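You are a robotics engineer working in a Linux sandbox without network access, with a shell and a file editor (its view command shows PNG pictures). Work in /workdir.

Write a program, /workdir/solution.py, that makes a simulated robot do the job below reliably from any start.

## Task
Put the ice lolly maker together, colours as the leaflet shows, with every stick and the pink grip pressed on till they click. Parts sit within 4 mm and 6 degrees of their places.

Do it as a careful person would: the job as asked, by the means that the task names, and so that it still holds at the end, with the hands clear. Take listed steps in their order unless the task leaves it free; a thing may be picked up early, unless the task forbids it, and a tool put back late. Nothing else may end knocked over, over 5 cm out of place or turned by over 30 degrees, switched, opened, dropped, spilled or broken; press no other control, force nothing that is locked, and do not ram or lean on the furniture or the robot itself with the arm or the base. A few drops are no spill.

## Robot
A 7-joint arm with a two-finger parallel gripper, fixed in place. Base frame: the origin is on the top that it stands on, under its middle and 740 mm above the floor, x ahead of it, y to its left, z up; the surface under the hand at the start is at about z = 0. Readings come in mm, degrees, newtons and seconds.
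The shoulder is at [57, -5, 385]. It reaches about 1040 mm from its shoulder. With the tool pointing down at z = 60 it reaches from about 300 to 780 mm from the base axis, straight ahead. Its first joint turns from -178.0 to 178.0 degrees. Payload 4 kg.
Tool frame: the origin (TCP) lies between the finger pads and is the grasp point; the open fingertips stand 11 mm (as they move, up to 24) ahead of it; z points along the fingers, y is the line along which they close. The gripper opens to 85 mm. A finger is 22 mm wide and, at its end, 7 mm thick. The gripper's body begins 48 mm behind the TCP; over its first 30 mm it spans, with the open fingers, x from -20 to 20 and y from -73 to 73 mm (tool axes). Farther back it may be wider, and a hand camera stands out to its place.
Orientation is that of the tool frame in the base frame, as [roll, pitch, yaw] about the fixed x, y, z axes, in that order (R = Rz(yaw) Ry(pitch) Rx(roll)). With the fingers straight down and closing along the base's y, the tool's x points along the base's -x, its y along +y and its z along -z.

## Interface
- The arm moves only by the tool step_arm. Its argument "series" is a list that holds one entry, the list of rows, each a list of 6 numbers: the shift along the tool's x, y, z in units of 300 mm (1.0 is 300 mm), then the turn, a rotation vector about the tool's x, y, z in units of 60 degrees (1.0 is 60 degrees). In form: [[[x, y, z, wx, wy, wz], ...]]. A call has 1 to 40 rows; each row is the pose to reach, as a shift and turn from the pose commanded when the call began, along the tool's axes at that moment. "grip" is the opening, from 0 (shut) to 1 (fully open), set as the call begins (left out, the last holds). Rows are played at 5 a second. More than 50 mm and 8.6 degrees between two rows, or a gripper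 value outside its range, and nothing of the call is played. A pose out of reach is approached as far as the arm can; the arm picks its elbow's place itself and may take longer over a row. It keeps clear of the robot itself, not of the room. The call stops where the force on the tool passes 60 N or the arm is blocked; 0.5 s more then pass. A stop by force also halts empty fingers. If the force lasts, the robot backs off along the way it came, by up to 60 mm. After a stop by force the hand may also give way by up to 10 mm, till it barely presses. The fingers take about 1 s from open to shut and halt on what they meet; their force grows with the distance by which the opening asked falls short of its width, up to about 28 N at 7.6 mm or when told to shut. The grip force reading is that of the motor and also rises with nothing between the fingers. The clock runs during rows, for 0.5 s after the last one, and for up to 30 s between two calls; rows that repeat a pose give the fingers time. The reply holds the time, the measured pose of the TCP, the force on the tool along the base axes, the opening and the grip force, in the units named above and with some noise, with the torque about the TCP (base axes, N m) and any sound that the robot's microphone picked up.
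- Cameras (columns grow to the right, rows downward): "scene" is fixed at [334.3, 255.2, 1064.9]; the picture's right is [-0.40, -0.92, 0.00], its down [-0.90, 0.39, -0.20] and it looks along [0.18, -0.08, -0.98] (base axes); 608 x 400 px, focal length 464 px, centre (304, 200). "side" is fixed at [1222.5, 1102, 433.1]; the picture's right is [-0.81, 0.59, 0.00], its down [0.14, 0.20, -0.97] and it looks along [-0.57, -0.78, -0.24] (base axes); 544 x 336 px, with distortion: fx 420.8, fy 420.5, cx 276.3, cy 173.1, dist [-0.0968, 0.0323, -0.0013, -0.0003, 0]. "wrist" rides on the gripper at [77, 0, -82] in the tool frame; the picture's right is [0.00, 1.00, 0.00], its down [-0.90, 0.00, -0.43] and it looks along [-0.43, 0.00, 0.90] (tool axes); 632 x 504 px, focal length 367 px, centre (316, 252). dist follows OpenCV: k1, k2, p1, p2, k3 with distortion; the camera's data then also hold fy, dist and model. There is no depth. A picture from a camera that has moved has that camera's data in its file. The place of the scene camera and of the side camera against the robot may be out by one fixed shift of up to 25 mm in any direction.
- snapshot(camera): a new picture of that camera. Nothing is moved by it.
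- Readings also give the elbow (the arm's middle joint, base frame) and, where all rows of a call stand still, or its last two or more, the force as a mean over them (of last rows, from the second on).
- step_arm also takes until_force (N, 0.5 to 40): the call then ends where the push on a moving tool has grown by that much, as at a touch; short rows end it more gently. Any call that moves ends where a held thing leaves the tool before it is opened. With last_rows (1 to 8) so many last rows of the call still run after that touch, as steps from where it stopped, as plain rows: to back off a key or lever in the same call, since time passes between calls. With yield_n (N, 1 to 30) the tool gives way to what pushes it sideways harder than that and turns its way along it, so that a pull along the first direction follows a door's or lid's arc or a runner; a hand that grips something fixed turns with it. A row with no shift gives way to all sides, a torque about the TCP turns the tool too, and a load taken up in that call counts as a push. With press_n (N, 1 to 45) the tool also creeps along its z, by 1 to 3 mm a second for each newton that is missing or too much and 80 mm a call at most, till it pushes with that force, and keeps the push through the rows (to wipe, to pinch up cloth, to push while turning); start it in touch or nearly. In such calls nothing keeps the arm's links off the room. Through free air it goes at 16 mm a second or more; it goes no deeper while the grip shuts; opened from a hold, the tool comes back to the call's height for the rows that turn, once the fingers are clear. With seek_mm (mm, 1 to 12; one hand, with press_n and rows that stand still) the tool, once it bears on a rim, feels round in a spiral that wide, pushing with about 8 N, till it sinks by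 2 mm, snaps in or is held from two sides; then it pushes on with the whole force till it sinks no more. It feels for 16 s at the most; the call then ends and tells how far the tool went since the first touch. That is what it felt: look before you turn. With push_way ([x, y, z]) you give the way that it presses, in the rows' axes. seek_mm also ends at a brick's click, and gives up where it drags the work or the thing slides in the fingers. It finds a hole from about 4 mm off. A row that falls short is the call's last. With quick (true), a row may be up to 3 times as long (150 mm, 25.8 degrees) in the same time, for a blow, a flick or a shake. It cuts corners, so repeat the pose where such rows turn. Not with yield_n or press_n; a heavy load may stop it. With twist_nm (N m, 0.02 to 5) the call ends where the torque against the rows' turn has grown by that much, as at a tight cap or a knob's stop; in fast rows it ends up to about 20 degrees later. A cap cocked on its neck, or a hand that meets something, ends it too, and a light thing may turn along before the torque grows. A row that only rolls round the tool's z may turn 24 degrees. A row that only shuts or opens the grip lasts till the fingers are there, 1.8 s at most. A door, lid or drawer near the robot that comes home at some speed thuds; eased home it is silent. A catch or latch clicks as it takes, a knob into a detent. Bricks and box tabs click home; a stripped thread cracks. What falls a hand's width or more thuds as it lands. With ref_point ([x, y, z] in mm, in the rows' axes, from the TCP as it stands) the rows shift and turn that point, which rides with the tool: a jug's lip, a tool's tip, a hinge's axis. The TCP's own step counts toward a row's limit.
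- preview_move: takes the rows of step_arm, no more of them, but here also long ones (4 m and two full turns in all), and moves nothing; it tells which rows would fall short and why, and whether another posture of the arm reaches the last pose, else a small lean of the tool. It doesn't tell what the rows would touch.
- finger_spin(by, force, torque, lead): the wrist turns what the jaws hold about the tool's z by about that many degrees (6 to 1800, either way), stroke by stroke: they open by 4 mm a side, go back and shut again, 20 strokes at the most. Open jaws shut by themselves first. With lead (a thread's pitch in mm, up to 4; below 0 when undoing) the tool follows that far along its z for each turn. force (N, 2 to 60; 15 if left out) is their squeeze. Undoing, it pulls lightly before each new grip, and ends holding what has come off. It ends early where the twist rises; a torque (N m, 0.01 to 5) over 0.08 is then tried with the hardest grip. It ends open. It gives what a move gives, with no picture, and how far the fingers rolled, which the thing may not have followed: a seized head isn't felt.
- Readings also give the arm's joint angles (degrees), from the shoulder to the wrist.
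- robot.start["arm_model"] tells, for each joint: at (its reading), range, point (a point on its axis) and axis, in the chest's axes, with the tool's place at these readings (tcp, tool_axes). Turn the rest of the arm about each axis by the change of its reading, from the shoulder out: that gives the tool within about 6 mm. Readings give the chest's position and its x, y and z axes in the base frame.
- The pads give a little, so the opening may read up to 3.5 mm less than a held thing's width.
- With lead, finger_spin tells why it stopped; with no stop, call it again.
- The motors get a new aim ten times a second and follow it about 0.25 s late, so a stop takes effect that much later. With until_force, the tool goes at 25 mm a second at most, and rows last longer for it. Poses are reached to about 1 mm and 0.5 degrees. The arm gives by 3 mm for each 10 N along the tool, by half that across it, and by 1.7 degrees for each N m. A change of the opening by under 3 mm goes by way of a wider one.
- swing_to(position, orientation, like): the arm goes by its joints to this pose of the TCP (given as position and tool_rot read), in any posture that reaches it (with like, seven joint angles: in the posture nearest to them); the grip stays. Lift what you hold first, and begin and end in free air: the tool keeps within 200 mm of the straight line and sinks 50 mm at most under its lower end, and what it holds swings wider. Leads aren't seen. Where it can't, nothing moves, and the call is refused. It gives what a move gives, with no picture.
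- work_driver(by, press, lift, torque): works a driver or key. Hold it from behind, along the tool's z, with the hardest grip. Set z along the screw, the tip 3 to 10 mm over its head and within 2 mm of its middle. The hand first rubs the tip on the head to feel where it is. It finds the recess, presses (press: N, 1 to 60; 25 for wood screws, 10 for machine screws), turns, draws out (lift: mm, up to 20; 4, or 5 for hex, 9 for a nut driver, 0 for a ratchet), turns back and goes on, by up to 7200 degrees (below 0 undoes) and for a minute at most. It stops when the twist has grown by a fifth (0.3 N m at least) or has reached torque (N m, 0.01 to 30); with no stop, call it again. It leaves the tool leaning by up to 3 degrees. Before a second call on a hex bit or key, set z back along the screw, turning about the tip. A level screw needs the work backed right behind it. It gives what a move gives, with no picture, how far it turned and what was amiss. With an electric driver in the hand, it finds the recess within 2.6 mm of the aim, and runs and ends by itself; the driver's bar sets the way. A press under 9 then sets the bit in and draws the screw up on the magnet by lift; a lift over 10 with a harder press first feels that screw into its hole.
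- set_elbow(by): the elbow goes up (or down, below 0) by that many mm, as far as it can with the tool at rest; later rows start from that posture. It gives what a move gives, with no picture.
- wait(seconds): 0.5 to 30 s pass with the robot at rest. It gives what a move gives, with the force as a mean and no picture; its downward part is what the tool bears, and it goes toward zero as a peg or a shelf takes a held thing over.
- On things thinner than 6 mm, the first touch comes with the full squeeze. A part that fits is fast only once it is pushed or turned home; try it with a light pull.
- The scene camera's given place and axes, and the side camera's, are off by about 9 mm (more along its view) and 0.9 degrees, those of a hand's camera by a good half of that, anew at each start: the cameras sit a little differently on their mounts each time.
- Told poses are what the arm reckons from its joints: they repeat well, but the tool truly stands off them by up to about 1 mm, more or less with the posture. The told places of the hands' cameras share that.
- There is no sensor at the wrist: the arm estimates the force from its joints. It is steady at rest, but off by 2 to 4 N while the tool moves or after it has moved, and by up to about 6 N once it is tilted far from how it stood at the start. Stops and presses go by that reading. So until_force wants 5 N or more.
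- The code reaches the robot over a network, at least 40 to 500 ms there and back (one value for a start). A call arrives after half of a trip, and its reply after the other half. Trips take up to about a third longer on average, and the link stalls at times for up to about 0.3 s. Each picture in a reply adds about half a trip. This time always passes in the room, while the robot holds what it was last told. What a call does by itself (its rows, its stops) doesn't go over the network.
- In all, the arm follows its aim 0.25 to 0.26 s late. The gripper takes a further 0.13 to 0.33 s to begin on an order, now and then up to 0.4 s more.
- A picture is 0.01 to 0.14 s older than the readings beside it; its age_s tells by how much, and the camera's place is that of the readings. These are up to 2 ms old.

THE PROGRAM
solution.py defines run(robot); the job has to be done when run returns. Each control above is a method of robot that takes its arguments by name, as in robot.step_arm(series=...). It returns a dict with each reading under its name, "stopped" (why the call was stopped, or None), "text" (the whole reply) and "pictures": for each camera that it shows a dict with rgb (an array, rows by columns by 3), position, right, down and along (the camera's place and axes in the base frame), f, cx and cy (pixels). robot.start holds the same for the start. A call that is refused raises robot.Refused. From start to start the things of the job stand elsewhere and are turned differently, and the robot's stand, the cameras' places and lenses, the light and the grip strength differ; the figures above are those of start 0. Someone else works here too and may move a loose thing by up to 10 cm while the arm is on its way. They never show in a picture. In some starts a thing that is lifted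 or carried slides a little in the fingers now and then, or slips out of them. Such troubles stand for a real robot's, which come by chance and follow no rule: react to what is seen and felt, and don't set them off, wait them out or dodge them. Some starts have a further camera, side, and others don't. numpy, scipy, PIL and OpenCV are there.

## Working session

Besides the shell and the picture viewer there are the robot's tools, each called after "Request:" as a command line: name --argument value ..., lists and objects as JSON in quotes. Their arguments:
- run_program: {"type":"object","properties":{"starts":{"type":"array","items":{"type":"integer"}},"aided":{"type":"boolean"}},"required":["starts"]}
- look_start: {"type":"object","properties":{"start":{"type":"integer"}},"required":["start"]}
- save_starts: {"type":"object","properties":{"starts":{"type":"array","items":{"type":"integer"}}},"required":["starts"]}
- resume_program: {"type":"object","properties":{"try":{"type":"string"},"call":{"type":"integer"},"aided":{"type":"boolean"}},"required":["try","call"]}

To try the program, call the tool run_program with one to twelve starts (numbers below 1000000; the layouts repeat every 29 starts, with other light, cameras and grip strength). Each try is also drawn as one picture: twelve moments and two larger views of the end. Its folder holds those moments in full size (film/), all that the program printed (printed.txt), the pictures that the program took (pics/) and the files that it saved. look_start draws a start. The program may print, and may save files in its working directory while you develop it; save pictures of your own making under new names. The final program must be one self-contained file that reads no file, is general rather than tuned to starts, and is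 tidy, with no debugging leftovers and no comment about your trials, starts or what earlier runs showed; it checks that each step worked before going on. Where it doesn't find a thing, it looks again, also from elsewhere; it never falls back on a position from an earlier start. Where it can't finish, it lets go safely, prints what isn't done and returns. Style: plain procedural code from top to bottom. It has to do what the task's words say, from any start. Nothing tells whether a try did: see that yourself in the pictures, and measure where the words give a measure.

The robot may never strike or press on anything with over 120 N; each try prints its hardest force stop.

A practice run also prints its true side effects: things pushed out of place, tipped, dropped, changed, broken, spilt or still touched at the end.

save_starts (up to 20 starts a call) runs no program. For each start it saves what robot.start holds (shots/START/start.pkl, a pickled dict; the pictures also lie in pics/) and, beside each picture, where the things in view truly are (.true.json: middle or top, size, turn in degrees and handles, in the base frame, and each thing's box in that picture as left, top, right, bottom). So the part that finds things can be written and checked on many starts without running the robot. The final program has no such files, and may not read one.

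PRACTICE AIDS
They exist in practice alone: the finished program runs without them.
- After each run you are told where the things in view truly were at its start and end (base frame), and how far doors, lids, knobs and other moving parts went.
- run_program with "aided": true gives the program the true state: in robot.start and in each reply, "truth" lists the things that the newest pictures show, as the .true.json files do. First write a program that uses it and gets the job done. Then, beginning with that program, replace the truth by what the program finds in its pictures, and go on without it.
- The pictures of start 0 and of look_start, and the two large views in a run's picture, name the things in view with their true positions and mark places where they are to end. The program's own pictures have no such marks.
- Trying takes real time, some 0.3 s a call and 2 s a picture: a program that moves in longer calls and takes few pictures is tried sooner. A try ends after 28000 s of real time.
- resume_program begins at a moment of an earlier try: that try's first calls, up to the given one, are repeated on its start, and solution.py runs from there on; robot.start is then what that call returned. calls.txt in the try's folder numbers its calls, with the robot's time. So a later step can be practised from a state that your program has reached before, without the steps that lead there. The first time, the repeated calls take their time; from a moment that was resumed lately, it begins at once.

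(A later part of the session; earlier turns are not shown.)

```bash
cd /workdir && cat src/p1_models.py && cat src/p3_motion.py
```

```text
"""Puts the ice lolly maker together in the order and the colours of its leaflet.

Lengths are in mm and angles in degrees. Poses are 4 x 4 matrices in the robot's base frame.
"""
import cv2
import numpy as np
from scipy.spatial import ConvexHull
from scipy.spatial.transform import Rotation

inv = np.linalg.inv
norm = np.linalg.norm
UP = np.array([0.0, 0.0, 1.0])


# ---------------------------------------------------------------- poses

def frame(position=(0, 0, 0), turn=(0, 0, 0)):
    """The pose (or poses) with this position and rotation vector."""
    position, turn = np.broadcast_arrays(np.asarray(position, float), np.asarray(turn, float))
    pose = np.zeros(position.shape[:-1] + (4, 4))
    turns = Rotation.from_rotvec(turn.reshape(-1, 3).copy(), degrees=True).as_matrix()
    pose[..., :3, :3] = turns.reshape(position.shape + (3,))
    pose[..., :3, 3] = position
    pose[..., 3, 3] = 1
    return pose


def about(axis, angles):
    return frame(turn=np.multiply.outer(np.asarray(angles, float), np.eye(3)["xyz".index(axis)]))


def twist(pose):
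    """The shift and the rotation vector of a pose."""
    return np.r_[pose[:3, 3], Rotation.from_matrix(pose[:3, :3]).as_rotvec(degrees=True)]


def apply(pose, points):
    return np.asarray(points) @ np.swapaxes(pose[..., :3, :3], -1, -2) + pose[..., None, :3, 3]


def spot(pose, point):
    return pose[..., :3, :3] @ np.asarray(point, float) + pose[..., :3, 3]


def shifted(pose, by):
    pose = pose.copy()
    pose[..., :3, 3] += by
    return pose


def unit(vectors):
    return vectors / np.maximum(norm(vectors, axis=-1, keepdims=True), 1e-9)


def tilt(pose):
    return np.degrees(np.arccos(np.clip(pose[..., 2, 2], -1, 1)))


def grid(*axes):
    return np.stack(np.meshgrid(*axes, indexing="ij"), -1).reshape(-1, len(axes)).astype(float)


# ---------------------------------------------------------------- shapes

def rounded(length, width, radius, z, x=0, y=0):
    """An anticlockwise rectangle with round corners."""
    angles = np.radians(np.add.outer([0, 90, 180, 270], [0, 30, 60, 90])).ravel()
    corners = np.repeat([[1, 1], [-1, 1], [-1, -1], [1, -1]], 4, 0) * [length / 2 - radius, width / 2 - radius]
    ring = corners + radius * np.c_[np.cos(angles), np.sin(angles)] + [x, y]
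    return np.c_[ring, np.full(16, z)]


def oval(length, width, z):
    """The anticlockwise superellipse that the moulds and the caps have as their section."""
    angles = np.radians(np.arange(0, 360, 15))
    ring = np.c_[np.cos(angles), np.sin(angles)]
    ring /= norm(ring, 5, axis=1, keepdims=True)
    return np.c_[ring * [length / 2, width / 2], np.full(len(ring), z)]


def pillow(length, width, low, high, radius, x=0):
    """A block with rounded edges."""
    rings = []
    for angle in np.radians([0, 40, 80]):
        inset, rise = radius * (1 - np.cos(angle)), radius * (1 - np.sin(angle))
        for z in (low + rise, high - rise):
            rings.append(rounded(length - 2 * inset, width - 2 * inset, radius - inset, z, x))
    return np.vstack(rings)


def plate(length, width, radius, z, hole, centres, x=0, y=0):
    """The rims of a plate with holes, each with the material on its left."""
    holes = [rounded(*hole, 2, z, x + dx, y + dy)[::-1] for dx, dy in centres]
    return [rounded(length, width, radius, z, x, y)] + holes


def block(x, y, z):
    """A box from its ranges: its pose and its half sizes."""
    ranges = np.array([x, y, z], float)
    return frame(ranges.mean(1)), np.ptp(ranges, axis=1) / 2


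def slab(length, width, low, high, x=0, y=0):
    return block((x - length / 2, x + length / 2), (y - width / 2, y + width / 2), (low, high))


def placed(pose, boxes):
    return [(pose @ middle, half) for middle, half in boxes]


def corners(box):
    return apply(box[0], grid((-1, 1), (-1, 1), (-1, 1)) * box[1])


def stack(section, length, width, heights, inset=0):
    """Points round a column whose length and width run between two values."""
    shares = np.linspace(0, 1, len(heights))
    rings = [section(np.interp(s, (0, 1), length) - inset, np.interp(s, (0, 1), width) - inset, z)
             for s, z in zip(shares, heights)]
    return np.vstack([ring[::3] for ring in rings])


DECK_HOLES = grid((-66, 0, 66), (-43, 43))
STICK_RACK, STICK_HOLES = (217.5, 10), grid((-42.5, 42.5), (-70, 0, 70))
MOULD_RACK, MOULD_HOLES = (-192.5, 10), grid((-32.5, 32.5), (-80, 0, 80))
BOARD_TOP = 20

# solids: convex pieces that make the outline; rims: edges of flat tops; creases: edges within the outline;
# boxes: what has to be kept clear of; skin: points on the surface; core: a point well inside the outline.
SHAPES = {
    "deck": dict(
        solids=[], rims=plate(214.4, 132.4, 8.4, 4, (45.3, 25.5), DECK_HOLES),
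        creases=[rounded(40, 22.2, 3, 26), rounded(30.5, 12.7, 1, 26)],
        boxes=[slab(214, 132, 0, 4), slab(40, 22, 4, 26)],
        skin=np.vstack([grid(np.linspace(-102, 102, 9), (-62, -22, 0, 22, 62), [2]),
                        grid((-100, -33, 33, 100), (-43, 43), [2]), grid((-18, 18), (-9, 9), [25])]),
        core=(0, 0, 4)),
    "mould": dict(
        solids=[np.vstack([oval(50.1, 27.7, 68), oval(50.1, 27.7, 80)]),
                np.vstack([oval(36, 19.7, 0), oval(44.4, 24.3, 68)])],
        rims=[], creases=[oval(41.2, 22.6, 80), oval(50.1, 27.7, 80), oval(50.1, 27.7, 68)],
        boxes=[slab(50, 28, 68, 80), slab(44, 24, 34, 68), slab(40, 22, 0, 34)],
        skin=np.vstack([stack(oval, (36, 43), (19.7, 23.5), (1, 20, 38, 56)),
                        stack(oval, (50, 50), (28, 28), (68, 79))]),
        core=(0, 0, 55)),
    "stick": dict(
        solids=[np.vstack([oval(52, 28.5, 0), oval(52, 28.5, 4)]), pillow(24.3, 12, 0, 42.2, 4.6),
                np.vstack([oval(40.5, 21.8, 0), oval(38, 20.8, -6)]),
                np.vstack([grid((-6.2, 6.2), (-0.9, 0.9), (-6, -48.4)), grid((-3.1, 3.1), (-0.9, 0.9), [-55])])],
        rims=[], creases=[oval(52, 28.5, 0), oval(52, 28.5, 4), oval(38, 20.8, -6), oval(40.5, 21.8, 0)],
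        boxes=[slab(52, 28.5, 0, 4), slab(24, 12, 4, 42), slab(40, 22, -6, 0), slab(12.5, 3, -55, -6)],
        skin=np.vstack([oval(52, 28.5, 2)[::2], grid((-10, 10), (-5, 5), (12, 26, 40)),
                        grid((-5, 5), [0], (-12, -22, -32, -42)), [[0, 0, -54]]]),
        core=(0, 0, 3)),
    "grip": dict(
        solids=[pillow(72, 18.2, 40.2, 56, 4.9), np.vstack([rounded(40, 22, 2.4, 0), rounded(40, 22, 2.4, 41.4)])],
        rims=[], creases=[rounded(40, 22, 2.4, 0), rounded(40, 22, 2.4, 41.4)],
        boxes=[slab(72, 18, 40, 56), slab(40, 22, 0, 41)],
        skin=np.vstack([grid((-34, -17, 0, 17, 34), (-8, 8), (42, 54)), grid((-19, 0, 19), (-10, 10), (1, 14, 28))]),
        core=(0, 0, 34)),
    "stand": dict(
        solids=[pillow(5, 130, 4, 72, 1.5, -104.5), pillow(5, 130, 4, 72, 1.5, 104.5),
                np.vstack([grid((-15.1, 15.1), (-6.1, 6.1), (5, 118)), grid((-12, 12), (-3.5, 3.5), [124])])],
        rims=[], creases=[],
        boxes=[slab(216, 132, 0, 4), slab(6, 132, 4, 72, -104.5), slab(6, 132, 4, 72, 104.5),
               slab(204, 4, 4, 25, 0, -63.3), slab(30, 12, 4, 124)],
        core=(0, 0, 72)),
    "racks": dict(
        solids=[], creases=[],
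        rims=(plate(156.2, 196.1, 5, 80, (41.2, 21.9), STICK_HOLES, *STICK_RACK)
              + plate(116.4, 230.2, 5, 50, (23.6, 41.3), MOULD_HOLES, *MOULD_RACK))),
}

for each in SHAPES.values():
    each["planes"] = [np.unique(ConvexHull(solid).equations.round(4), axis=0) for solid in each["solids"]]

# The drying board with its racks and the frame for the stand, and the bench round it, in the board's frame.
STAND_ON_BOARD = frame((0, -55, BOARD_TOP))
BOARD = [slab(830, 280, -20, BOARD_TOP), slab(236, 152, BOARD_TOP, 26, 0, -55),
         slab(156, 196, 74, 80, *STICK_RACK), slab(156, 6, 20, 74, 217.5, -85), slab(156, 6, 20, 74, 217.5, 105),
         slab(116, 230, 44, 50, *MOULD_RACK), slab(116, 6, 20, 44, -192.5, -102), slab(116, 6, 20, 44, -192.5, 122)]
BENCH = [block((-2000, 2000), (-2000, 2000), (-200, 0)),  # its top
         block((-2000, 2000), (420, 900), (0, 2000)),  # the wall
         block((-1200, -570), (-100, 900), (0, 2000)),  # the shelves
         block((690, 2000), (-400, 420), (0, 90)), block((780, 2000), (-20, 420), (0, 300))]  # the next workplace
BENCH_X, BENCH_Y = (-600, 620), (-400, 330)
CARRY_ZONE = np.array([[-450, -280, -np.inf], [620, 380, 380]])
LEAFLET_FACE = frame((0, -96, 0), (60, 0, 0))
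LEAFLET = placed(LEAFLET_FACE, [block((-220, 220), (-8, 312), (-24, 9))]) + [block((-220, 220), (-40, 105), (0, 70))]

# The robot's foot plate, riser, first link and pole, in the base frame.
ROBOT_FOOT = [block((-92, 121), (-131, 218), (68, 101))]
ROBOT_FOOT += [(about("z", a) @ frame((0, 0, 34)), np.array([122, 33, 34.0])) for a in range(0, 180, 30)]
ROBOT_FOOT += [(frame((60, 0, 270), (0, 0, a)), np.array([48, 21, 170.0])) for a in range(0, 180, 45)]
ROBOT_FOOT += [slab(80, 80, 100, 1500, -57, 174)]

# The leaflet: "from above" with the stand's pink strip in front, and the order of its steps.
PLAN = {"red": (-66, 43), "orange": (0, 43), "yellow": (66, 43),
        "green": (-66, -43), "blue": (0, -43), "purple": (66, -43)}
STAND, DECK = "white stand", "pale deck"
STEPS = [DECK] + [c + " mould" for c in PLAN] + [c + " stick" for c in PLAN] + ["pink grip"]
CLICKING = ("stick", "grip")


def colour_of(name):
    return name.split()[0]


def kind_of(name):
    return name.split()[1]


def shape_of(name):
    return SHAPES[kind_of(name)]


def seat_of(name):
    """The thing that carries a part, and the part's place in that thing's frame."""
    height = {"deck": 72, "mould": -64, "stick": 16, "grip": 98}[kind_of(name)]
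    if kind_of(name) in ("mould", "stick"):
        return DECK, frame((*PLAN[colour_of(name)], height))
    return STAND, frame((0, 0, height))


def skin_radius(name):
    """How far a part's surface may stand out from its skin points."""
    return 8 if name == DECK else 3


def nearest_twin(pose, other):
    """Every part looks the same after half a turn: the one of its two poses that is nearer to the other."""
    return pose if pose[:3, 0] @ other[:3, 0] + pose[:3, 1] @ other[:3, 1] >= 0 else pose @ about("z", 180)


def apart(pose, other, point=(0, 0, 0)):
    """The distance and the angle between two poses of a part."""
    turn = twist(inv(other) @ nearest_twin(pose, other))[3:]
    return norm(spot(pose, point) - spot(other, point)), norm(turn)


# ---------------------------------------------------------------- the hand

FULL_OPENING = 85
PAD_WIDTH, PAD_LENGTH = 22, 37.5


def fingertip(opening):
    """How far the fingertips stand ahead of the TCP: the fingers swing on links of 57.5 mm."""
    return np.sqrt(57.5 ** 2 - (np.asarray(opening) / 2 - 5.5) ** 2) - 32.8


def finger_joints(opening):
    """y and z of one finger's pad corner, its two knuckles, its elbow and the root of its inner link."""
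    pad = np.array([opening / 2, fingertip(opening)])
    swing = np.arcsin(37 / 57.5) - np.arcsin((opening / 2 - 5.5) / 57.5) - 0.12
    elbow = [30.6 + 31.7 * np.cos(swing), -83.5 + 31.7 * np.sin(swing)]
    return pad, pad + [7.5, -44.5], pad + [25.5, -51], np.array(elbow), np.array([13.2, -77.5])


def finger_solids(opening):
    """Convex pieces that cover the fingers in the hand camera's picture, in the tool frame."""
    pad, inner, outer, elbow, root = finger_joints(opening)
    disc = 7.5 * np.c_[np.cos(np.arange(8) * np.pi / 4), np.sin(np.arange(8) * np.pi / 4)]
    sections = [(11, pad + grid((0, 7.5), (0, -PAD_LENGTH))),
                (7.5, pad + [[7, -2], [11, -5], [15, -42], [7, -42]]),
                (20, np.vstack([inner + disc, root + disc])),
                (14, np.vstack([inner + disc, outer + disc])),
                (14, np.vstack([outer + disc, elbow + disc]))]
    return [np.array([[x, side * y, z] for x in (-half, half) for y, z in section])
            for side in (-1, 1) for half, section in sections]


def hand_balls(opening):
    """Balls (x, y, z, radius) that fill the hand, in the tool frame; the pads' come first."""
    pad, inner, outer, elbow, root = finger_joints(opening)
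    pads = [[x, pad[0] + 3.75, pad[1] - z, 3.75] for x in (-7.3, -2.4, 2.4, 7.3) for z in (3.7, 9, 15, 21, 27, 34)]
    pads += [[x, pad[0] + y, pad[1] - 1, 1] for x in (-10, -5, 0, 5, 10) for y in (1, 6.5)]
    links = [[x, pad[0] + 7 + z / 10, pad[1] - z, 4] for x in (-3.5, 3.5) for z in (8, 16, 24, 32)]
    for start, end, across, count in ((inner, root, (-13, 0, 13), 4), (inner, outer, (-7, 7), 3),
                                      (outer, elbow, (-7, 7), 4), (elbow, root, (0,), 3)):
        links += [[x, y, z, 7] for x in across for y, z in np.linspace(start, end, count)]
    body = [[0, y, -70, 20] for y in (-18, 0, 18)] + [[0, 0, z, 39] for z in (-105, -130, -160, -190, -220)]
    body += [[0, 0, -255, 48], [0, 0, -305, 65]]
    body += [[83, 0, -95, 21], [55, 0, -112, 12], [-45, -8, -92, 17], [-45, 8, -92, 17], [-45, 0, -106, 19]]
    body += [[64, y, -149, 19] for y in (-30, -10, 10, 30)]
    mirror = [1, -1, 1, 1]
    return np.vstack([pads, np.multiply(pads, mirror), links, np.multiply(links, mirror), body])


def clearance(points, radii, boxes, limit=40):
    """For each set of balls, the least distance to the boxes, up to the limit."""
    points = np.asarray(points, np.float32)
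    radii = np.broadcast_to(np.asarray(radii, np.float32), points.shape[:-1]).ravel()
    flat = points.reshape(-1, 3)
    least = np.full(len(flat), limit, np.float32)
    if len(flat) and boxes:
        reach = limit + radii.max()
        columns = np.ascontiguousarray(flat.T)
        middles, halves = np.array([box[0] for box in boxes]), np.array([box[1] for box in boxes])
        extents = (abs(middles[:, :3, :3]) @ halves[..., None])[..., 0] + reach
        within = (middles[:, :3, 3] + extents > columns.min(1)) & (middles[:, :3, 3] - extents < columns.max(1))
        for middle, half, extent in zip(*(column[within.all(1)] for column in (middles, halves, extents))):
            near = np.flatnonzero(abs(columns[0] - middle[0, 3]) < extent[0])
            for axis in (2, 1):
                near = near[abs(columns[axis, near] - middle[axis, 3]) < extent[axis]]
            over = abs(middle[:3, :3].T @ (columns[:, near] - middle[:3, 3:])) - half[:, None]
            gap = norm(np.maximum(over, 0), axis=0) + np.minimum(over.max(0), 0) - radii[near]
            least[near] = np.minimum(least[near], gap)
    return least.reshape(points.shape[:-1]).min(-1, initial=limit)


def first_hit(eye, rays, boxes):
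    """How many times its length each ray runs from the eye before it meets a box."""
    if not boxes or not len(rays):
        return np.full(len(rays), np.inf)
    poses, halves = np.array([b[0] for b in boxes]), np.array([b[1] for b in boxes])[:, None] - 0.8
    start = (eye - poses[:, None, :3, 3]) @ poses[:, :3, :3]
    way = rays @ poses[:, :3, :3] + 1e-9
    first, second = (-halves - start) / way, (halves - start) / way
    enter, leave = np.minimum(first, second).max(2), np.maximum(first, second).min(2)
    return np.where((enter < leave) & (leave > 0), enter, np.inf).min(0)


def hidden(points, eye, boxes):
    return first_hit(eye, points - eye, boxes) < 1


# ---------------------------------------------------------------- the arm

SHOULDER = np.array([60.0, 0.0, 385.0])
UPPER_ARM, FOREARM, HAND = 420.8, 314.3, 309.5
JOINT_LOW = np.array([-175, -126, -175, 2, -175, -117, -175])
JOINT_HIGH = np.array([175, 126, 175, 145, 175, 117, 175])
JOINT_COMFORT = np.array([20, 15, 20, 8, 20, 15, 25])
WRIST_BEND = 16
SWIVELS = np.radians(np.arange(-80, 81, 20))
POINT_DOWN = about("x", 180)


def hand_pose(position, heading, lean=0):
    """The hand pointing down, its camera toward the heading and the fingers leaning that way."""
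    return shifted(about("z", heading) @ about("y", np.negative(lean)) @ POINT_DOWN, position)


def ball_joint(turns):
    """Both sets of z-y-z angles of rotation matrices, with the last axis reversed as the arm has it."""
    first = np.arctan2(turns[..., 1, 2], turns[..., 0, 2])
    last = -np.arctan2(turns[..., 2, 1], -turns[..., 2, 0])
    bend = np.arccos(np.clip(turns[..., 2, 2], -1, 1))
    return np.stack([first, bend, last], -1), np.stack([first + np.pi, -bend, last + np.pi], -1)


def postures(poses):
    """Joint angles for each pose, each swivel of the elbow and each of four branches; NaN beyond reach."""
    wrist = (poses[:, :3, 3] - HAND * poses[:, :3, 2] - SHOULDER)[:, None]
    span = norm(wrist, axis=-1, keepdims=True)
    out = wrist / span
    above = unit(UP - out[..., 2:] * out)
    side = np.cos(SWIVELS)[:, None] * above + np.sin(SWIVELS)[:, None] * np.cross(out, above)
    rise = np.arccos(np.clip((UPPER_ARM ** 2 + span ** 2 - FOREARM ** 2) / (2 * UPPER_ARM * span), -1, 1))
    upper = np.cos(rise) * out + np.sin(rise) * side
    fore = unit(wrist - UPPER_ARM * upper)
    hinge = np.cross(side, out)
    elbow = np.arccos(np.clip((upper * fore).sum(-1, keepdims=True), -1, 1))
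    elbow[np.broadcast_to(span > UPPER_ARM + FOREARM - 4, elbow.shape)] = np.nan
    upper_axes = np.stack([np.cross(hinge, upper), hinge, upper], -1)
    fore_axes = np.stack([np.cross(hinge, fore), hinge, fore], -2)
    hand_axes = fore_axes @ (poses[:, None, :3, :3] * [-1, -1, 1])
    angles = np.stack([np.concatenate([shoulder, elbow, hand * [-1, 1, 1]], -1)
                       for shoulder in ball_joint(upper_axes) for hand in ball_joint(hand_axes)], 2)
    return (np.degrees(angles) + 180) % 360 - 180


def strain(joints):
    """A cost for a straight wrist and for joints near their ends; infinite past them."""
    room = np.minimum(joints - JOINT_LOW, JOINT_HIGH - joints)
    cost = 6 * np.square(np.maximum(1 - room / JOINT_COMFORT, 0)).sum(-1)
    cost += 2 * np.maximum(1 - abs(joints[..., 5]) / (WRIST_BEND + 4), 0)
    return np.where((room > JOINT_COMFORT / 5).all(-1), cost, np.inf)


def choose_postures(paths, start=None):
    """For each path of poses, the joints along it in the easiest posture, and that posture's cost."""
    count, length = paths.shape[:2]
    every = postures(paths.reshape(-1, 4, 4)).reshape(count, length, len(SWIVELS), 4, 7)
    every = np.nan_to_num(every, nan=1e3)
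    chain, jump = [every[:, 0]], 0
    for index in range(1, length):
        steps = abs(every[:, index, :, None] - chain[-1][:, :, :, None]).max(-1)
        chain.append(np.take_along_axis(every[:, index], steps.argmin(-1)[..., None], 2))
        jump = np.maximum(jump, steps.min(-1))
    chain = np.stack(chain, 3)
    cost = strain(chain).max(-1) + np.where(jump > 45, np.inf, np.maximum(jump - 20, 0) / 5)
    cost = cost + 1.5 * np.square(SWIVELS)[:, None] + abs(chain[..., 0, 2]) / 120 + 2 * (chain[..., 0, 5] < 0)
    if start is not None:
        cost = cost + abs(chain[..., 0, :] - start).max(-1) / 120
    best = cost.reshape(count, -1).argmin(1)
    pick = np.arange(count), best // 4, best % 4
    return chain[pick], cost[pick]


def arm_chain(joints):
    """The places of the elbow and the wrist, and the tool's pose."""
    q = np.moveaxis(joints, -1, 0)
    upper = shifted(about("z", q[0]) @ about("y", q[1]), SHOULDER) @ frame((0, -11.75, 0)) @ about("z", -q[2])
    elbow = upper @ frame((0, 12.8, UPPER_ARM)) @ about("y", q[3])
    wrist = elbow @ about("z", -q[4]) @ frame((0, 0, FOREARM)) @ about("y", q[5])
    return elbow[..., :3, 3], wrist[..., :3, 3], wrist @ about("z", 180 - q[6]) @ frame((0, 0, HAND))


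# ---------------------------------------------------------------- moving

class Trouble(Exception):
    """A step didn't go as planned."""


class Defeat(Exception):
    """The job can't be finished."""


def obstacles(cell, without=()):
    """The boxes of everything that is known, but for the things named."""
    boxes = list(ROBOT_FOOT)
    if "board" in cell:
        boxes += placed(cell["board"], BOARD + BENCH) + placed(cell["leaflet"], LEAFLET)
    else:
        boxes.append(block((-2000, 2000), (-2000, 2000), (-200, 0)))
    for name, pose in cell["poses"].items():
        if name not in without:
            boxes += placed(pose, shape_of(name)["boxes"])
    return boxes


def note(cell, reply, aim):
    """Keeps the readings of a reply and the pose that the arm is now told to hold."""
    tool = frame(reply["position"])
    tool[:3, :3] = Rotation.from_euler("xyz", reply["tool_rot"], degrees=True).as_matrix()
    short = reply["stopped"] or "out of reach" in reply["text"]
    cell.update(tool=tool, aim=tool if short or aim is None else aim, joints=np.array(reply["joint angles"]),
                opening=reply["opening"], force=np.array(reply.get("mean force", reply["wrist_force"])))
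    sounds = " ".join(line for line in reply["text"].splitlines() if line.startswith("heard"))
    cell["clicked"] |= "snap" in sounds or "click" in sounds
    cell["popped"] |= "pop" in sounds
    return not short


def move(cell, pose, step=45, rest=1, **options):
    """Moves the tool in a straight line; tells whether it got there without a stop."""
    change = twist(inv(cell["aim"]) @ pose)
    count = int(np.clip(np.ceil(max(norm(change[:3]) / step, norm(change[3:]) / 8)), 1, 40 - rest))
    shares = np.r_[np.arange(1, count + 1) / count, np.ones(rest)]
    rows = np.outer(shares, change / [300, 300, 300, 60, 60, 60])
    return note(cell, cell["robot"].step_arm(series=[rows.tolist()], **options), pose)


def pause(cell):
    """Lets the fingers and what they may have dropped come to rest."""
    note(cell, cell["robot"].wait(seconds=1), cell["aim"])


def set_fingers(cell, opening):
    move(cell, cell["aim"], rest=0, grip=float(np.clip(opening / FULL_OPENING, 0, 1)))


def hand_and_load(cell):
    """The balls of the hand and of what it holds, in the tool frame."""
    balls = hand_balls(min(cell["opening"], FULL_OPENING))
    if cell["held"]:
        name, pose = cell["held"]
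        skin = apply(pose, shape_of(name)["skin"])
        balls = np.vstack([balls, np.c_[skin, np.full(len(skin), skin_radius(name))]])
    return balls


def between(first, last, step):
    return np.linspace(first, last, 2 + int(abs(last - first).max() / step))


def tool_room(cell, tools, boxes):
    """The least clearance of the hand and its load at these poses."""
    balls = hand_and_load(cell)
    return clearance(apply(tools, balls[:, :3]), balls[:, 3], boxes).min()


def legs(cell, first, last):
    """The postures from one to another; with a load, only the wrist's own joint turns while the wrist is straight."""
    def bent(joints, side):
        return np.r_[joints[:5], np.copysign(max(abs(joints[5]), WRIST_BEND), side), joints[6]]

    if not cell["held"] or abs(last - first).max() < 10:
        return [first, last]
    stops = [first, bent(first, first[5])]
    if first[5] * last[5] < 0:
        middle = first + (last - first) * first[5] / (first[5] - last[5])
        stops += [bent(middle, first[5]), bent(middle, last[5])]
    stops += [bent(last, last[5]), last]
    return [stop for stop, after in zip(stops, stops[1:]) if abs(after - stop).max() > 2] + [last]


def swing_room(cell, first, last, boxes):
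    """The least clearance of the hand, its load and the arm as the joints turn evenly."""
    stops = legs(cell, first, last)
    elbow, wrist, tools = arm_chain(np.vstack([between(a, b, 2.5) for a, b in zip(stops, stops[1:])]))
    links = np.linspace(elbow, wrist, 5, axis=1)
    return min(tool_room(cell, tools, boxes), clearance(links, 55, boxes[len(ROBOT_FOOT) - 1:]).min())


def straying(cell, first, last):
    """How far a swing takes the TCP out of the zone from which a load would fall safely on the bench."""
    path = apply(inv(cell["board"]), arm_chain(between(first, last, 5))[2][:, :3, 3])
    return np.maximum(CARRY_ZONE[0] - path, path - CARRY_ZONE[1]).max()


def is_direct(cell, first, last, boxes):
    """Whether a swing is so near a straight line that the robot has no cause to go another way, and both are clear."""
    tools = arm_chain(between(first, last, 2.5))[2]
    path, line = tools[:, :3, 3], (tools[-1] - tools[0])[:3, 3]
    shares = np.clip((path - path[0]) @ line / (line @ line + 1e-9), 0, 1)
    aside = norm(path - path[0] - np.outer(shares, line), axis=1).max()
    if aside > 80 or path[:, 2].min() < path[[0, -1], 2].min() - 20 or abs(last - first).max() > 120:
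        return False
    steps = np.outer(np.linspace(0, 1, len(tools)), twist(inv(tools[0]) @ tools[-1]))
    straight = tools[0] @ frame(steps[:, :3], steps[:, 3:])
    return tool_room(cell, straight, boxes) > min(tool_room(cell, tools, boxes), 25) - 3


def swing(cell, pose, joints, boxes, splits=5):
    """Goes to the pose by the joints, in halves where that isn't direct or is refused."""
    if not splits or is_direct(cell, cell["joints"], joints, boxes):
        orientation = Rotation.from_matrix(pose[:3, :3]).as_euler("xyz", degrees=True)
        try:
            arrived = note(cell, cell["robot"].swing_to(position=pose[:3, 3].tolist(), like=joints.tolist(),
                                                        orientation=orientation.tolist()), pose)
        except cell["robot"].Refused:
            arrived = None if splits else move(cell, pose)
        if arrived and norm(cell["tool"][:3, 3] - pose[:3, 3]) < 8:
            return
        if arrived is not None:
            cell["aim"] = cell["tool"]
            raise Trouble("the arm stopped on its way")
    middle = (cell["joints"] + joints) / 2
    swing(cell, arm_chain(middle)[2], middle, boxes, splits - 1)
    swing(cell, pose, joints, boxes, splits - 1)


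def exits(cell, pose, joints, boxes):
    """Poses behind or above a pose that the hand can slide to, with their joints and how far off they count as."""
    found = [(pose, joints, 0)]
    room = min(tool_room(cell, pose, boxes) - 1, 4)
    slanting = unit(spot(about("z", np.arange(0, 360, 60)), (1, 0, 1)))
    for way, extra in [(-pose[:3, 2], 0), (UP, 1), (unit(UP - pose[:3, 2]), 2)] + [(way, 30) for way in slanting]:
        last = joints
        for distance in (40, 80, 120, 160):
            steps = np.array([shifted(pose, way * (distance - back)) for back in (30, 20, 10, 0)])
            options = np.nan_to_num(postures(steps[-1:]).reshape(-1, 7), nan=1e3)
            cost = abs(options - last).max(1) + strain(options)
            if cost.min() > 35 or tool_room(cell, steps, boxes) < room:
                break
            last = options[cost.argmin()]
            found.append((steps[-1], last, distance + extra))
    return found


def detours(first, last):
    """Lists of postures to swing through: none, with the shoulder raised, and with the wrist turning in mid-air."""
    def raised(joints, by):
        return [joints - np.sign(joints[1]) * by * np.eye(7)[1]] if by else []

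    lifts = [raised((first + last) / 2, by) for by in (0, 12, 24)]
    lifts += [raised(first, a) + raised(last, b) for a, b in ((12, 12), (25, 0), (0, 25), (25, 25), (50, 50))]
    arms = grid(np.arange(-150, 151, 30), (-15, 15, 30), [0], (70, 110))
    arms = arms[np.argsort(abs(arms - first[:4]).max(1) + abs(arms - last[:4]).max(1))]
    return lifts + [[np.r_[arm, first[4:]], np.r_[arm, last[4:]]] for arm in arms]


def find_route(cell, pose, joints, boxes):
    """Where to slide out to, which postures to swing through, and where to slide in from."""
    starts, ends = exits(cell, cell["aim"], cell["joints"], boxes), exits(cell, pose, joints, boxes)
    known = {}

    def fits(first, last, margin, leeway):
        key = first.tobytes(), last.tobytes()
        if cell["held"] and straying(cell, first, last) > leeway:
            return False
        if key not in known:
            known[key] = swing_room(cell, first, last, boxes)
        return known[key] > margin

    demands = [(22, np.inf), (10, np.inf), (4, np.inf)]
    if cell["held"]:
        needed = max(straying(cell, end, end) for end in (cell["joints"], joints))
        demands = [(margin, max(needed + 20, leeway)) for leeway in (0, 100) for margin in (22, 10)] + demands
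    for demand in demands:
        outs, ins = ([way for way in sorted(ways, key=lambda way: way[2]) if fits(way[1], way[1], *demand)]
                     for ways in (starts, ends))
        pairs = sorted(((a, b) for a in outs[:5] + outs[5::5] for b in ins[:5] + ins[5::5]),
                       key=lambda pair: pair[0][2] + pair[1][2])
        for vias in detours(cell["joints"], joints):
            if len(vias) < 2 or fits(*vias, *demand):
                for start, end in pairs:
                    stops = [start[1]] + vias + [end[1]]
                    if all(fits(a, b, *demand) for a, b in zip(stops, stops[1:])):
                        return start, vias, end
    raise Trouble("no clear way for the arm")


def travel(cell, pose, joints):
    """Takes the hand to a pose through free air."""
    boxes = obstacles(cell)
    start, vias, end = find_route(cell, pose, joints, boxes)
    if start[2] and not move(cell, start[0], rest=0):
        raise Trouble("the hand stopped as it rose")
    stops = [cell["joints"]]
    for via in vias + [end[1]]:
        stops += legs(cell, stops[-1], via)[1:]
    for stop in stops[1:-1]:
        swing(cell, arm_chain(stop)[2], stop, boxes)
    swing(cell, end[0], end[1], boxes)
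    if end[2] and not move(cell, pose, step=30):
        raise Trouble("the hand stopped as it came down")
```

```bash
cd /workdir && cat src/p5_plan.py
```

```text
# ---------------------------------------------------------------- choosing grasps

# The ways to hold a part: the height and the turn of a frame midway between two faces (its y across them), their
# distance, their half sizes along its x and z, the points aimed at on them, the greatest lean of the hand, and a cost.
# With those that cost less than 1, the part can also be put in its seat.
HOLDS = {
    "deck": [(15, (0, 0, 90), 40, (8, 10), [(0, -1)], 48, 0), (15, (0, 0, 0), 22.2, (17, 10), [(0, -1)], 48, 0)],
    "mould": [(74, (0, 0, 0), 27.7, (14, 6), [(0, 0)], 128, 0), (74, (0, 0, 90), 50.1, (5, 6), [(0, 0)], 128, 0.5),
              (45, (0, 0, 90), 41.5, (4, 15), [(0, 0)], 128, 2), (45, (0, 0, 0), 22.7, (10, 15), [(0, 0)], 128, 2),
              (15, (0, 0, 90), 38, (4, 15), [(0, 0), (0, -9)], 176, 3),
              (15, (0, 0, 0), 20.7, (10, 15), [(0, 0), (0, -9)], 176, 3)],
    "stick": [(22, (0, 0, 0), 12, (7, 16), [(0, -7), (0, -1), (0, 5)], 128, 0),
              (22, (0, 0, 90), 24.3, (1, 16), [(0, -7), (0, -1), (0, 5)], 128, 0.3),
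              (2, (0, 0, 90), 52, (6, 2), [(0, 0)], 128, 1),
              (-28, (0, 0, 90), 12.4, (0.5, 20), [(0, 6), (0, -12)], 144, 2),
              (-28, (0, 0, 0), 2, (6, 20), [(0, 6), (0, -12)], 144, 4),
              (-1, (90, 0, 0), 10, (18, 10), grid((-23, -12, 12, 23), (-9, 0, 9)), 176, 2)],
    "grip": [(21, (0, 0, 0), 22, (17, 19), [(0, 3), (0, 11)], 128, 0), (48, (0, 0, 0), 18.2, (30, 4), [(0, 0)], 128, 0.5),
             (48, (0, 0, 90), 72, (4, 4), [(0, 0)], 128, 0.9), (19, (0, 0, 90), 40, (8, 17), [(0, -5)], 128, 2)],
}
RESTS = {"deck": [(0, 0, 0)], "mould": [(0, 0, 0), (86.6, 0, 0), (0, 84.1, 0)],
         "stick": [(102.5, 0, 0), (0, 110.5, 0)], "grip": [(0, 0, 0), (90, 0, 0)]}
ENTRY = {"deck": 62, "mould": 78, "stick": 66, "grip": 36}
STANDOFF, RELEASE_GAP = 70, 8
GRASPS = {}


def chosen(table, index):
    return {key: column[index] for key, column in table.items()}


def joined(tables):
    return {key: np.concatenate([table[key] for table in tables]) for key in tables[0]}


def thinned(grasps, count):
    """The cheapest grasps that differ clearly from each other."""
    hands = grasps["hand"]
    return chosen(grasps, spaced(np.c_[70 * hands[:, :3, 1], 70 * hands[:, :3, 2], hands[:, :3, 3] / 2],
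                                 -grasps["cost"], 8, count))


def hand_room(grasps, pose, gap, offsets, boxes):
    """The least clearance of each grasp's hand, opened by the gap, along offsets from the part's pose."""
    rooms = np.zeros(len(grasps["width"]))
    offsets = np.broadcast_to(offsets, (len(rooms),) + np.shape(offsets)[-2:])
    for width in np.unique(grasps["width"]):
        same = grasps["width"] == width
        balls = hand_balls(min(width + gap, FULL_OPENING))
        points = apply(pose @ grasps["hand"][same], balls[:, :3])[:, None] + offsets[same][:, :, None]
        rooms[same] = clearance(points, balls[:, 3], boxes, 10).min(1)
    return rooms


def grasps_of(name):
    """All the grasps in which the pads cover enough of a part and the hand keeps clear of it.

    hand is the tool's pose in the part's frame as the fingers close, and firm is that pose once they have closed.
    """
    if kind_of(name) not in GRASPS:
        found = []
        for height, turn, width, (half_x, half_z), aims, most, cost in HOLDS[kind_of(name)]:
            heading, lean, aim, depth = grid((0, 180), span(most, 8), range(len(aims)), (-2, 0.5, 3, 6, 10, 14)).T
            hands = hand_pose(np.insert(aims, 1, 0, axis=1)[aim.astype(int)], heading, lean)
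            hands = hands @ frame(np.outer(depth - fingertip(width), UP))
            face = grid(np.linspace(-half_x, half_x, 13), [0], np.linspace(-half_z, half_z, 21))
            x, _, z = np.moveaxis(apply(inv(hands), face), -1, 0)
            covered = (abs(x) < PAD_WIDTH / 2) & (z < fingertip(width)) & (z > fingertip(width) - PAD_LENGTH)
            weights = covered / np.maximum(covered.sum(1, keepdims=True), 1)
            extent = np.sqrt(np.maximum(weights @ np.square(face).sum(1) - np.square(weights @ face).sum(1), 0))
            overlap = np.where(covered, np.minimum(fingertip(width) - z, PAD_WIDTH / 2 - abs(x)), 0).max(1)
            costs = cost + 6 * np.square(np.maximum(1 - extent / 7, 0)) + 1.5 * np.maximum(5 - overlap, 0)
            costs += 3 * np.maximum(1 - covered.mean(1) / 0.6, 0)
            if cost < 1:
                costs += np.square(lean / 70) + abs(weights @ face[:, 0]) / 4
            hands = frame((0, 0, height), turn) @ hands
            grasps = dict(hand=hands, firm=hands, width=np.full(len(hands), float(width)), cost=costs,
                          seats=np.full(len(hands), cost < 1))
            clear = hand_room(grasps, np.eye(4), 3, [[0, 0, 0]], shape_of(name)["boxes"]) > 1.2
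            found.append(chosen(grasps, clear & (extent > 2.5) & (overlap > 2)))
        GRASPS[kind_of(name)] = joined(found)
    return GRASPS[kind_of(name)]


def askew(grasps):
    """The grasps with the hand turned a little, so that the part turns as the fingers close on it."""
    pivot = frame((0, 0, 18))
    return joined([dict(grasps, hand=grasps["hand"] @ pivot @ about(axis, angle) @ inv(pivot),
                        cost=grasps["cost"] + abs(angle) / 7)
                   for axis, size in (("x", 12), ("x", 26), ("z", 20)) for angle in (-size, size)])


def others(cell, name):
    """The boxes of all but this part, the board's plank and the bench top."""
    return [box for box in obstacles(cell, [name]) if box[1] is not BOARD[0][1] and box[1] is not BENCH[0][1]]


def path_cost(cell, name, grasps, pose, gap, offsets, margin):
    """A cost for how near each grasp's hand comes to other things along the offsets; infinite if too near."""
    offsets = np.broadcast_to(offsets, (len(grasps["width"]),) + np.shape(offsets)[-2:])
    floors = placed(cell["board"], [BOARD[0], BENCH[0]])
    cost = np.zeros(len(offsets))
    for steps in (slice(0, 1), slice(1, None)):
        for boxes, least, ample in ((floors, 1.5, 3), (others(cell, name), margin, 9)):
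            open_ = np.flatnonzero(np.isfinite(cost))
            if len(open_) and offsets[:, steps].size:
                room = hand_room(chosen(grasps, open_), pose, gap, offsets[open_, steps], boxes)
                near = np.where(room < least, np.inf, 4 * np.square(np.maximum(1 - room / ample, 0)))
                cost[open_] = np.maximum(cost[open_], near)
    return cost


def arm_cost(cell, paths, cost):
    """Adds the cost of the easiest posture along each path of hand poses, and of repeats; also gives the joints."""
    joints, cost = np.zeros(paths.shape[:2] + (7,)), cost.copy()
    for tried in cell["tried"]:
        change = abs(paths[:, 1] - tried)
        cost += 3 * (change[:, :3, 3].max(1) < 20) * (change[:, :3, :3].max((1, 2)) < 0.3)
    open_ = np.flatnonzero(np.isfinite(cost))
    if len(open_):
        joints[open_], extra = choose_postures(paths[open_])
        elbow, wrist, _ = arm_chain(joints[open_])
        links = np.linspace(elbow, wrist, 5, axis=2)
        room = clearance(links, 55, obstacles(cell)[len(ROBOT_FOOT) - 1:]).min(1)
        cost[open_] += np.where(room > 10, extra, np.inf) + np.power((180 - tilt(paths[open_, -1])) / 70, 3)
    return cost, joints


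def ways_out(cell, name, pose):
    """Paths of offsets along which a part can be taken from where it lies, the simplest first."""
    straight_up = np.outer(np.linspace(0, ENTRY[kind_of(name)] + 10, 7), UP)
    if tilt(pose) < 30 and any(norm((slot - pose)[:2, 3]) < 20 for slot in slots(cell, name)):
        return [straight_up]
    skin, boxes = apply(pose, shape_of(name)["skin"]), others(cell, name)
    least = min(clearance(skin, 0, boxes), 1.5 if name != DECK else 15) - 1
    slides = [spot(about("z", angle), (length, 0, 0)) + 4 * UP
              for length in (12, 28, 48, 75) for angle in range(0, 360, 30)]
    found = []
    for slide in [0 * UP] + slides:
        path = np.vstack([np.linspace(0 * UP, slide, 16), np.linspace(slide, slide + 70 * UP, 16)[1:]])
        if clearance(skin + path[:, None], 0, boxes).min() > least:
            found.append(path[::5])
    return found[:6] or [straight_up]


def taking(cell, name, pose, grasps, margin):
    """The ways to take a part from this pose, coming in along the fingers or from above: a table with costs."""
    shut = grasps["cost"] + path_cost(cell, name, grasps, pose, 0, [[0, 0, 0]], margin)
    grasps = chosen(dict(grasps, cost=shut), np.repeat(np.flatnonzero(np.isfinite(shut)), 2))
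    hands, count = pose @ grasps["hand"], len(grasps["cost"])
    way_in = -STANDOFF * hands[:, :3, 2]
    way_in[1::2] = STANDOFF * UP
    offsets = way_in[:, None] * np.array([0, 0.11, 0.26, 0.43, 0.7, 1])[:, None]
    entering, gaps, own = np.full(count, np.inf), np.zeros(count), placed(pose, shape_of(name)["boxes"])
    for gap, extra in ((18, 0), (9, 1.5)):
        open_ = np.flatnonzero(entering > extra)
        open_ = open_[hand_room(chosen(grasps, open_), pose, gap, offsets[open_], own) > 1]
        cost = extra + path_cost(cell, name, chosen(grasps, open_), pose, gap, offsets[open_], margin)
        better = cost < entering[open_]
        entering[open_[better]], gaps[open_[better]] = cost[better], gap
    leaving, way_out = np.full(count, np.inf), np.zeros((count, 7, 3))
    for rank, path in enumerate(ways_out(cell, name, pose)):
        open_ = np.flatnonzero(np.isfinite(entering) & (leaving > 1 + rank))
        cost = rank + path_cost(cell, name, chosen(grasps, open_), pose, 0, path[1:], margin) / 2
        better = cost < leaving[open_]
        leaving[open_[better]], way_out[open_[better]] = cost[better], path
    paths = shifted(np.repeat(hands[:, None], 4, 1), np.stack([way_in, 0 * way_in, way_out[:, 3], way_out[:, 6]], 1))
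    sight = unit(spot(inv(paths[:, 0] @ cell["mount"]), spot(pose, shape_of(name)["core"])))
    cost = grasps["cost"] + entering + leaving + np.where(sight[:, 2] < 0.87, 2.5, 0) + 0.5 * (np.arange(count) % 2)
    cost, joints = arm_cost(cell, paths, cost)
    return chosen(dict(grasps, cost=cost, gap=gaps, way_in=way_in, way_out=way_out, joints=joints[:, 0]),
                  np.isfinite(cost))


def putting(cell, name, goal, grasps, margin):
    """For each grasp, the best way to bring the part down onto the goal or its twin: a table with costs."""
    grasps, count = dict(grasps, hand=grasps["firm"]), len(grasps["width"])
    plans = dict(cost=np.full(count, np.inf), goal=np.zeros((count, 4, 4)), joints=np.zeros((count, 7)))
    offsets = np.outer(np.linspace(0, ENTRY[kind_of(name)], 5), UP)
    for twin in (goal, goal @ about("z", 180)):
        paths = shifted(np.repeat((twin @ grasps["hand"])[:, None], 2, 1), offsets[[-1, 0]])
        cost, joints = arm_cost(cell, paths, path_cost(cell, name, grasps, twin, RELEASE_GAP, offsets, margin))
        better = cost < plans["cost"]
        plans["cost"][better], plans["goal"][better], plans["joints"][better] = cost[better], twin, joints[better, 0]
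    return plans


def fit_for_seat(cell, name, margin):
    """The grasps with which a part can be put in its place, with that cost added."""
    grasps = chosen(grasps_of(name), grasps_of(name)["seats"])
    goal = shifted(place_of(cell, name), (2 if kind_of(name) == "mould" else 0) * UP)
    cost = grasps["cost"] + putting(cell, name, goal, grasps, margin)["cost"]
    return chosen(dict(grasps, cost=cost), np.isfinite(cost))


def best_of(plans):
    """The cheapest row of a table, or None."""
    return chosen(plans, plans["cost"].argmin()) if np.isfinite(plans["cost"]).any() else None


# ---------------------------------------------------------------- setting parts down on the way

def free_places(cell, name, count=2):
    """Level places within easy reach that show bare wood and have room all round."""
    size = np.ptp(shape_of(name)["skin"], axis=0).max() / 2
    local = grid(*(np.arange(low + size + 30, high, 25) for low, high in (BENCH_X, BENCH_Y)), [0])
    points = apply(cell["board"], local)
    points[:, 2] = [floor_under(cell, point) for point in points]
    ring = spot(about("z", np.arange(0, 360, 30)), (1, 0, 0))
    round_it = points[:, None] + np.vstack([ring * size / 2, ring * (size + 20)])
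    wood = np.zeros(round_it.shape[:2], bool)
    for view in cell["overview"]:
        pixels, depth = project(view, round_it)
        wood |= np.isin(labels_at(view, pixels), [LABEL[colour] for colour in WOOD]) & (depth > 50)
    edge = abs((abs(local[:, :2]) - BOARD[0][1][:2]).max(1))
    room = clearance(points[:, None] + 30 * UP, 0, others(cell, name), 200) - size
    reach = norm(points[:, :2] - SHOULDER[:2], axis=1)
    cost = abs(reach - 520) / 60 + np.maximum(130 - room, 0) / 25 + np.maximum(size + 90 - edge, 0) / 40
    cost += norm(points - cell["poses"][STAND][:3, 3], axis=1) / 500
    cost += np.maximum(170 - (local[:, :2] - [BENCH_X[0], BENCH_Y[0]]).min(1), 0) / 30
    cost[(wood.mean(1) < 0.95) | (edge < size + 12) | (room < 25)] = np.inf
    return points[spaced(points, -cost, 150, count)]


def stages(cell, name, in_rack=True):
    """Groups of like poses in which a part can be set down: in free holes of its rack, and on the bench."""
    taken = [pose[:3, 3] for other, pose in cell["poses"].items() if other != name]
    groups = [[slot] for slot in rack_slots(cell, name) if in_rack and norm(taken - slot[:3, 3], axis=1).min() > 45]
    shape, places = shape_of(name), free_places(cell, name)
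    for turn in RESTS[kind_of(name)] if len(places) else []:
        rest = frame(turn=turn) @ frame(np.negative(shape["core"]))
        rest[2, 3] -= apply(rest, np.vstack(shape["solids"] + shape["rims"]) * [1, 1, bool(shape["solids"])])[:, 2].min()
        groups.append([shifted(about("z", heading) @ rest, place) for place in places for heading in range(0, 360, 30)])
    return groups


def good_stages(cell, name, onward, margin):
    """The stages from which one of the onward grasps can take the part, each with the cost of that."""
    found = []
    for group in stages(cell, name):
        cost = onward["cost"] + path_cost(cell, name, onward, group[0], 9, [[0, 0, 0]], margin)
        grasps = thinned(dict(onward, cost=cost), 16)
        rated = [(taking(cell, name, pose, grasps, margin)["cost"].min(initial=np.inf), pose) for pose in group]
        found += sorted(rated, key=lambda stage: stage[0])[:10]
    return [stage for stage in found if np.isfinite(stage[0])]


def staging(cell, name, grasps, options, margin):
    """For each grasp, the best way to set the part down on one of the stages: a table with costs."""
    tables = []
    for cost, pose in options:
        plans = putting(cell, name, shifted(pose, 2 * UP), grasps, margin)
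        tables.append(dict(plans, cost=plans["cost"] + cost))
    count = len(grasps["cost"])
    return chosen(joined(tables), count * np.argmin([table["cost"] for table in tables], 0) + np.arange(count))


def plan_staging(cell, name, options, margin):
    """The best way to take a part from where it lies to one of the stages, or None."""
    best = None
    for grasps in (grasps_of(name), askew(grasps_of(name))) if options else ():
        takes = thinned(taking(cell, name, cell["poses"][name], grasps, margin), 60)
        plan = best_of(dict(takes, cost=takes["cost"] + staging(cell, name, takes, options, margin)["cost"]))
        if plan and (not best or plan["cost"] < best["cost"]):
            best = dict(plan, stages=options)
        if best and best["cost"] < 9 + min(cost for cost, _ in options):
            break
    return best
```

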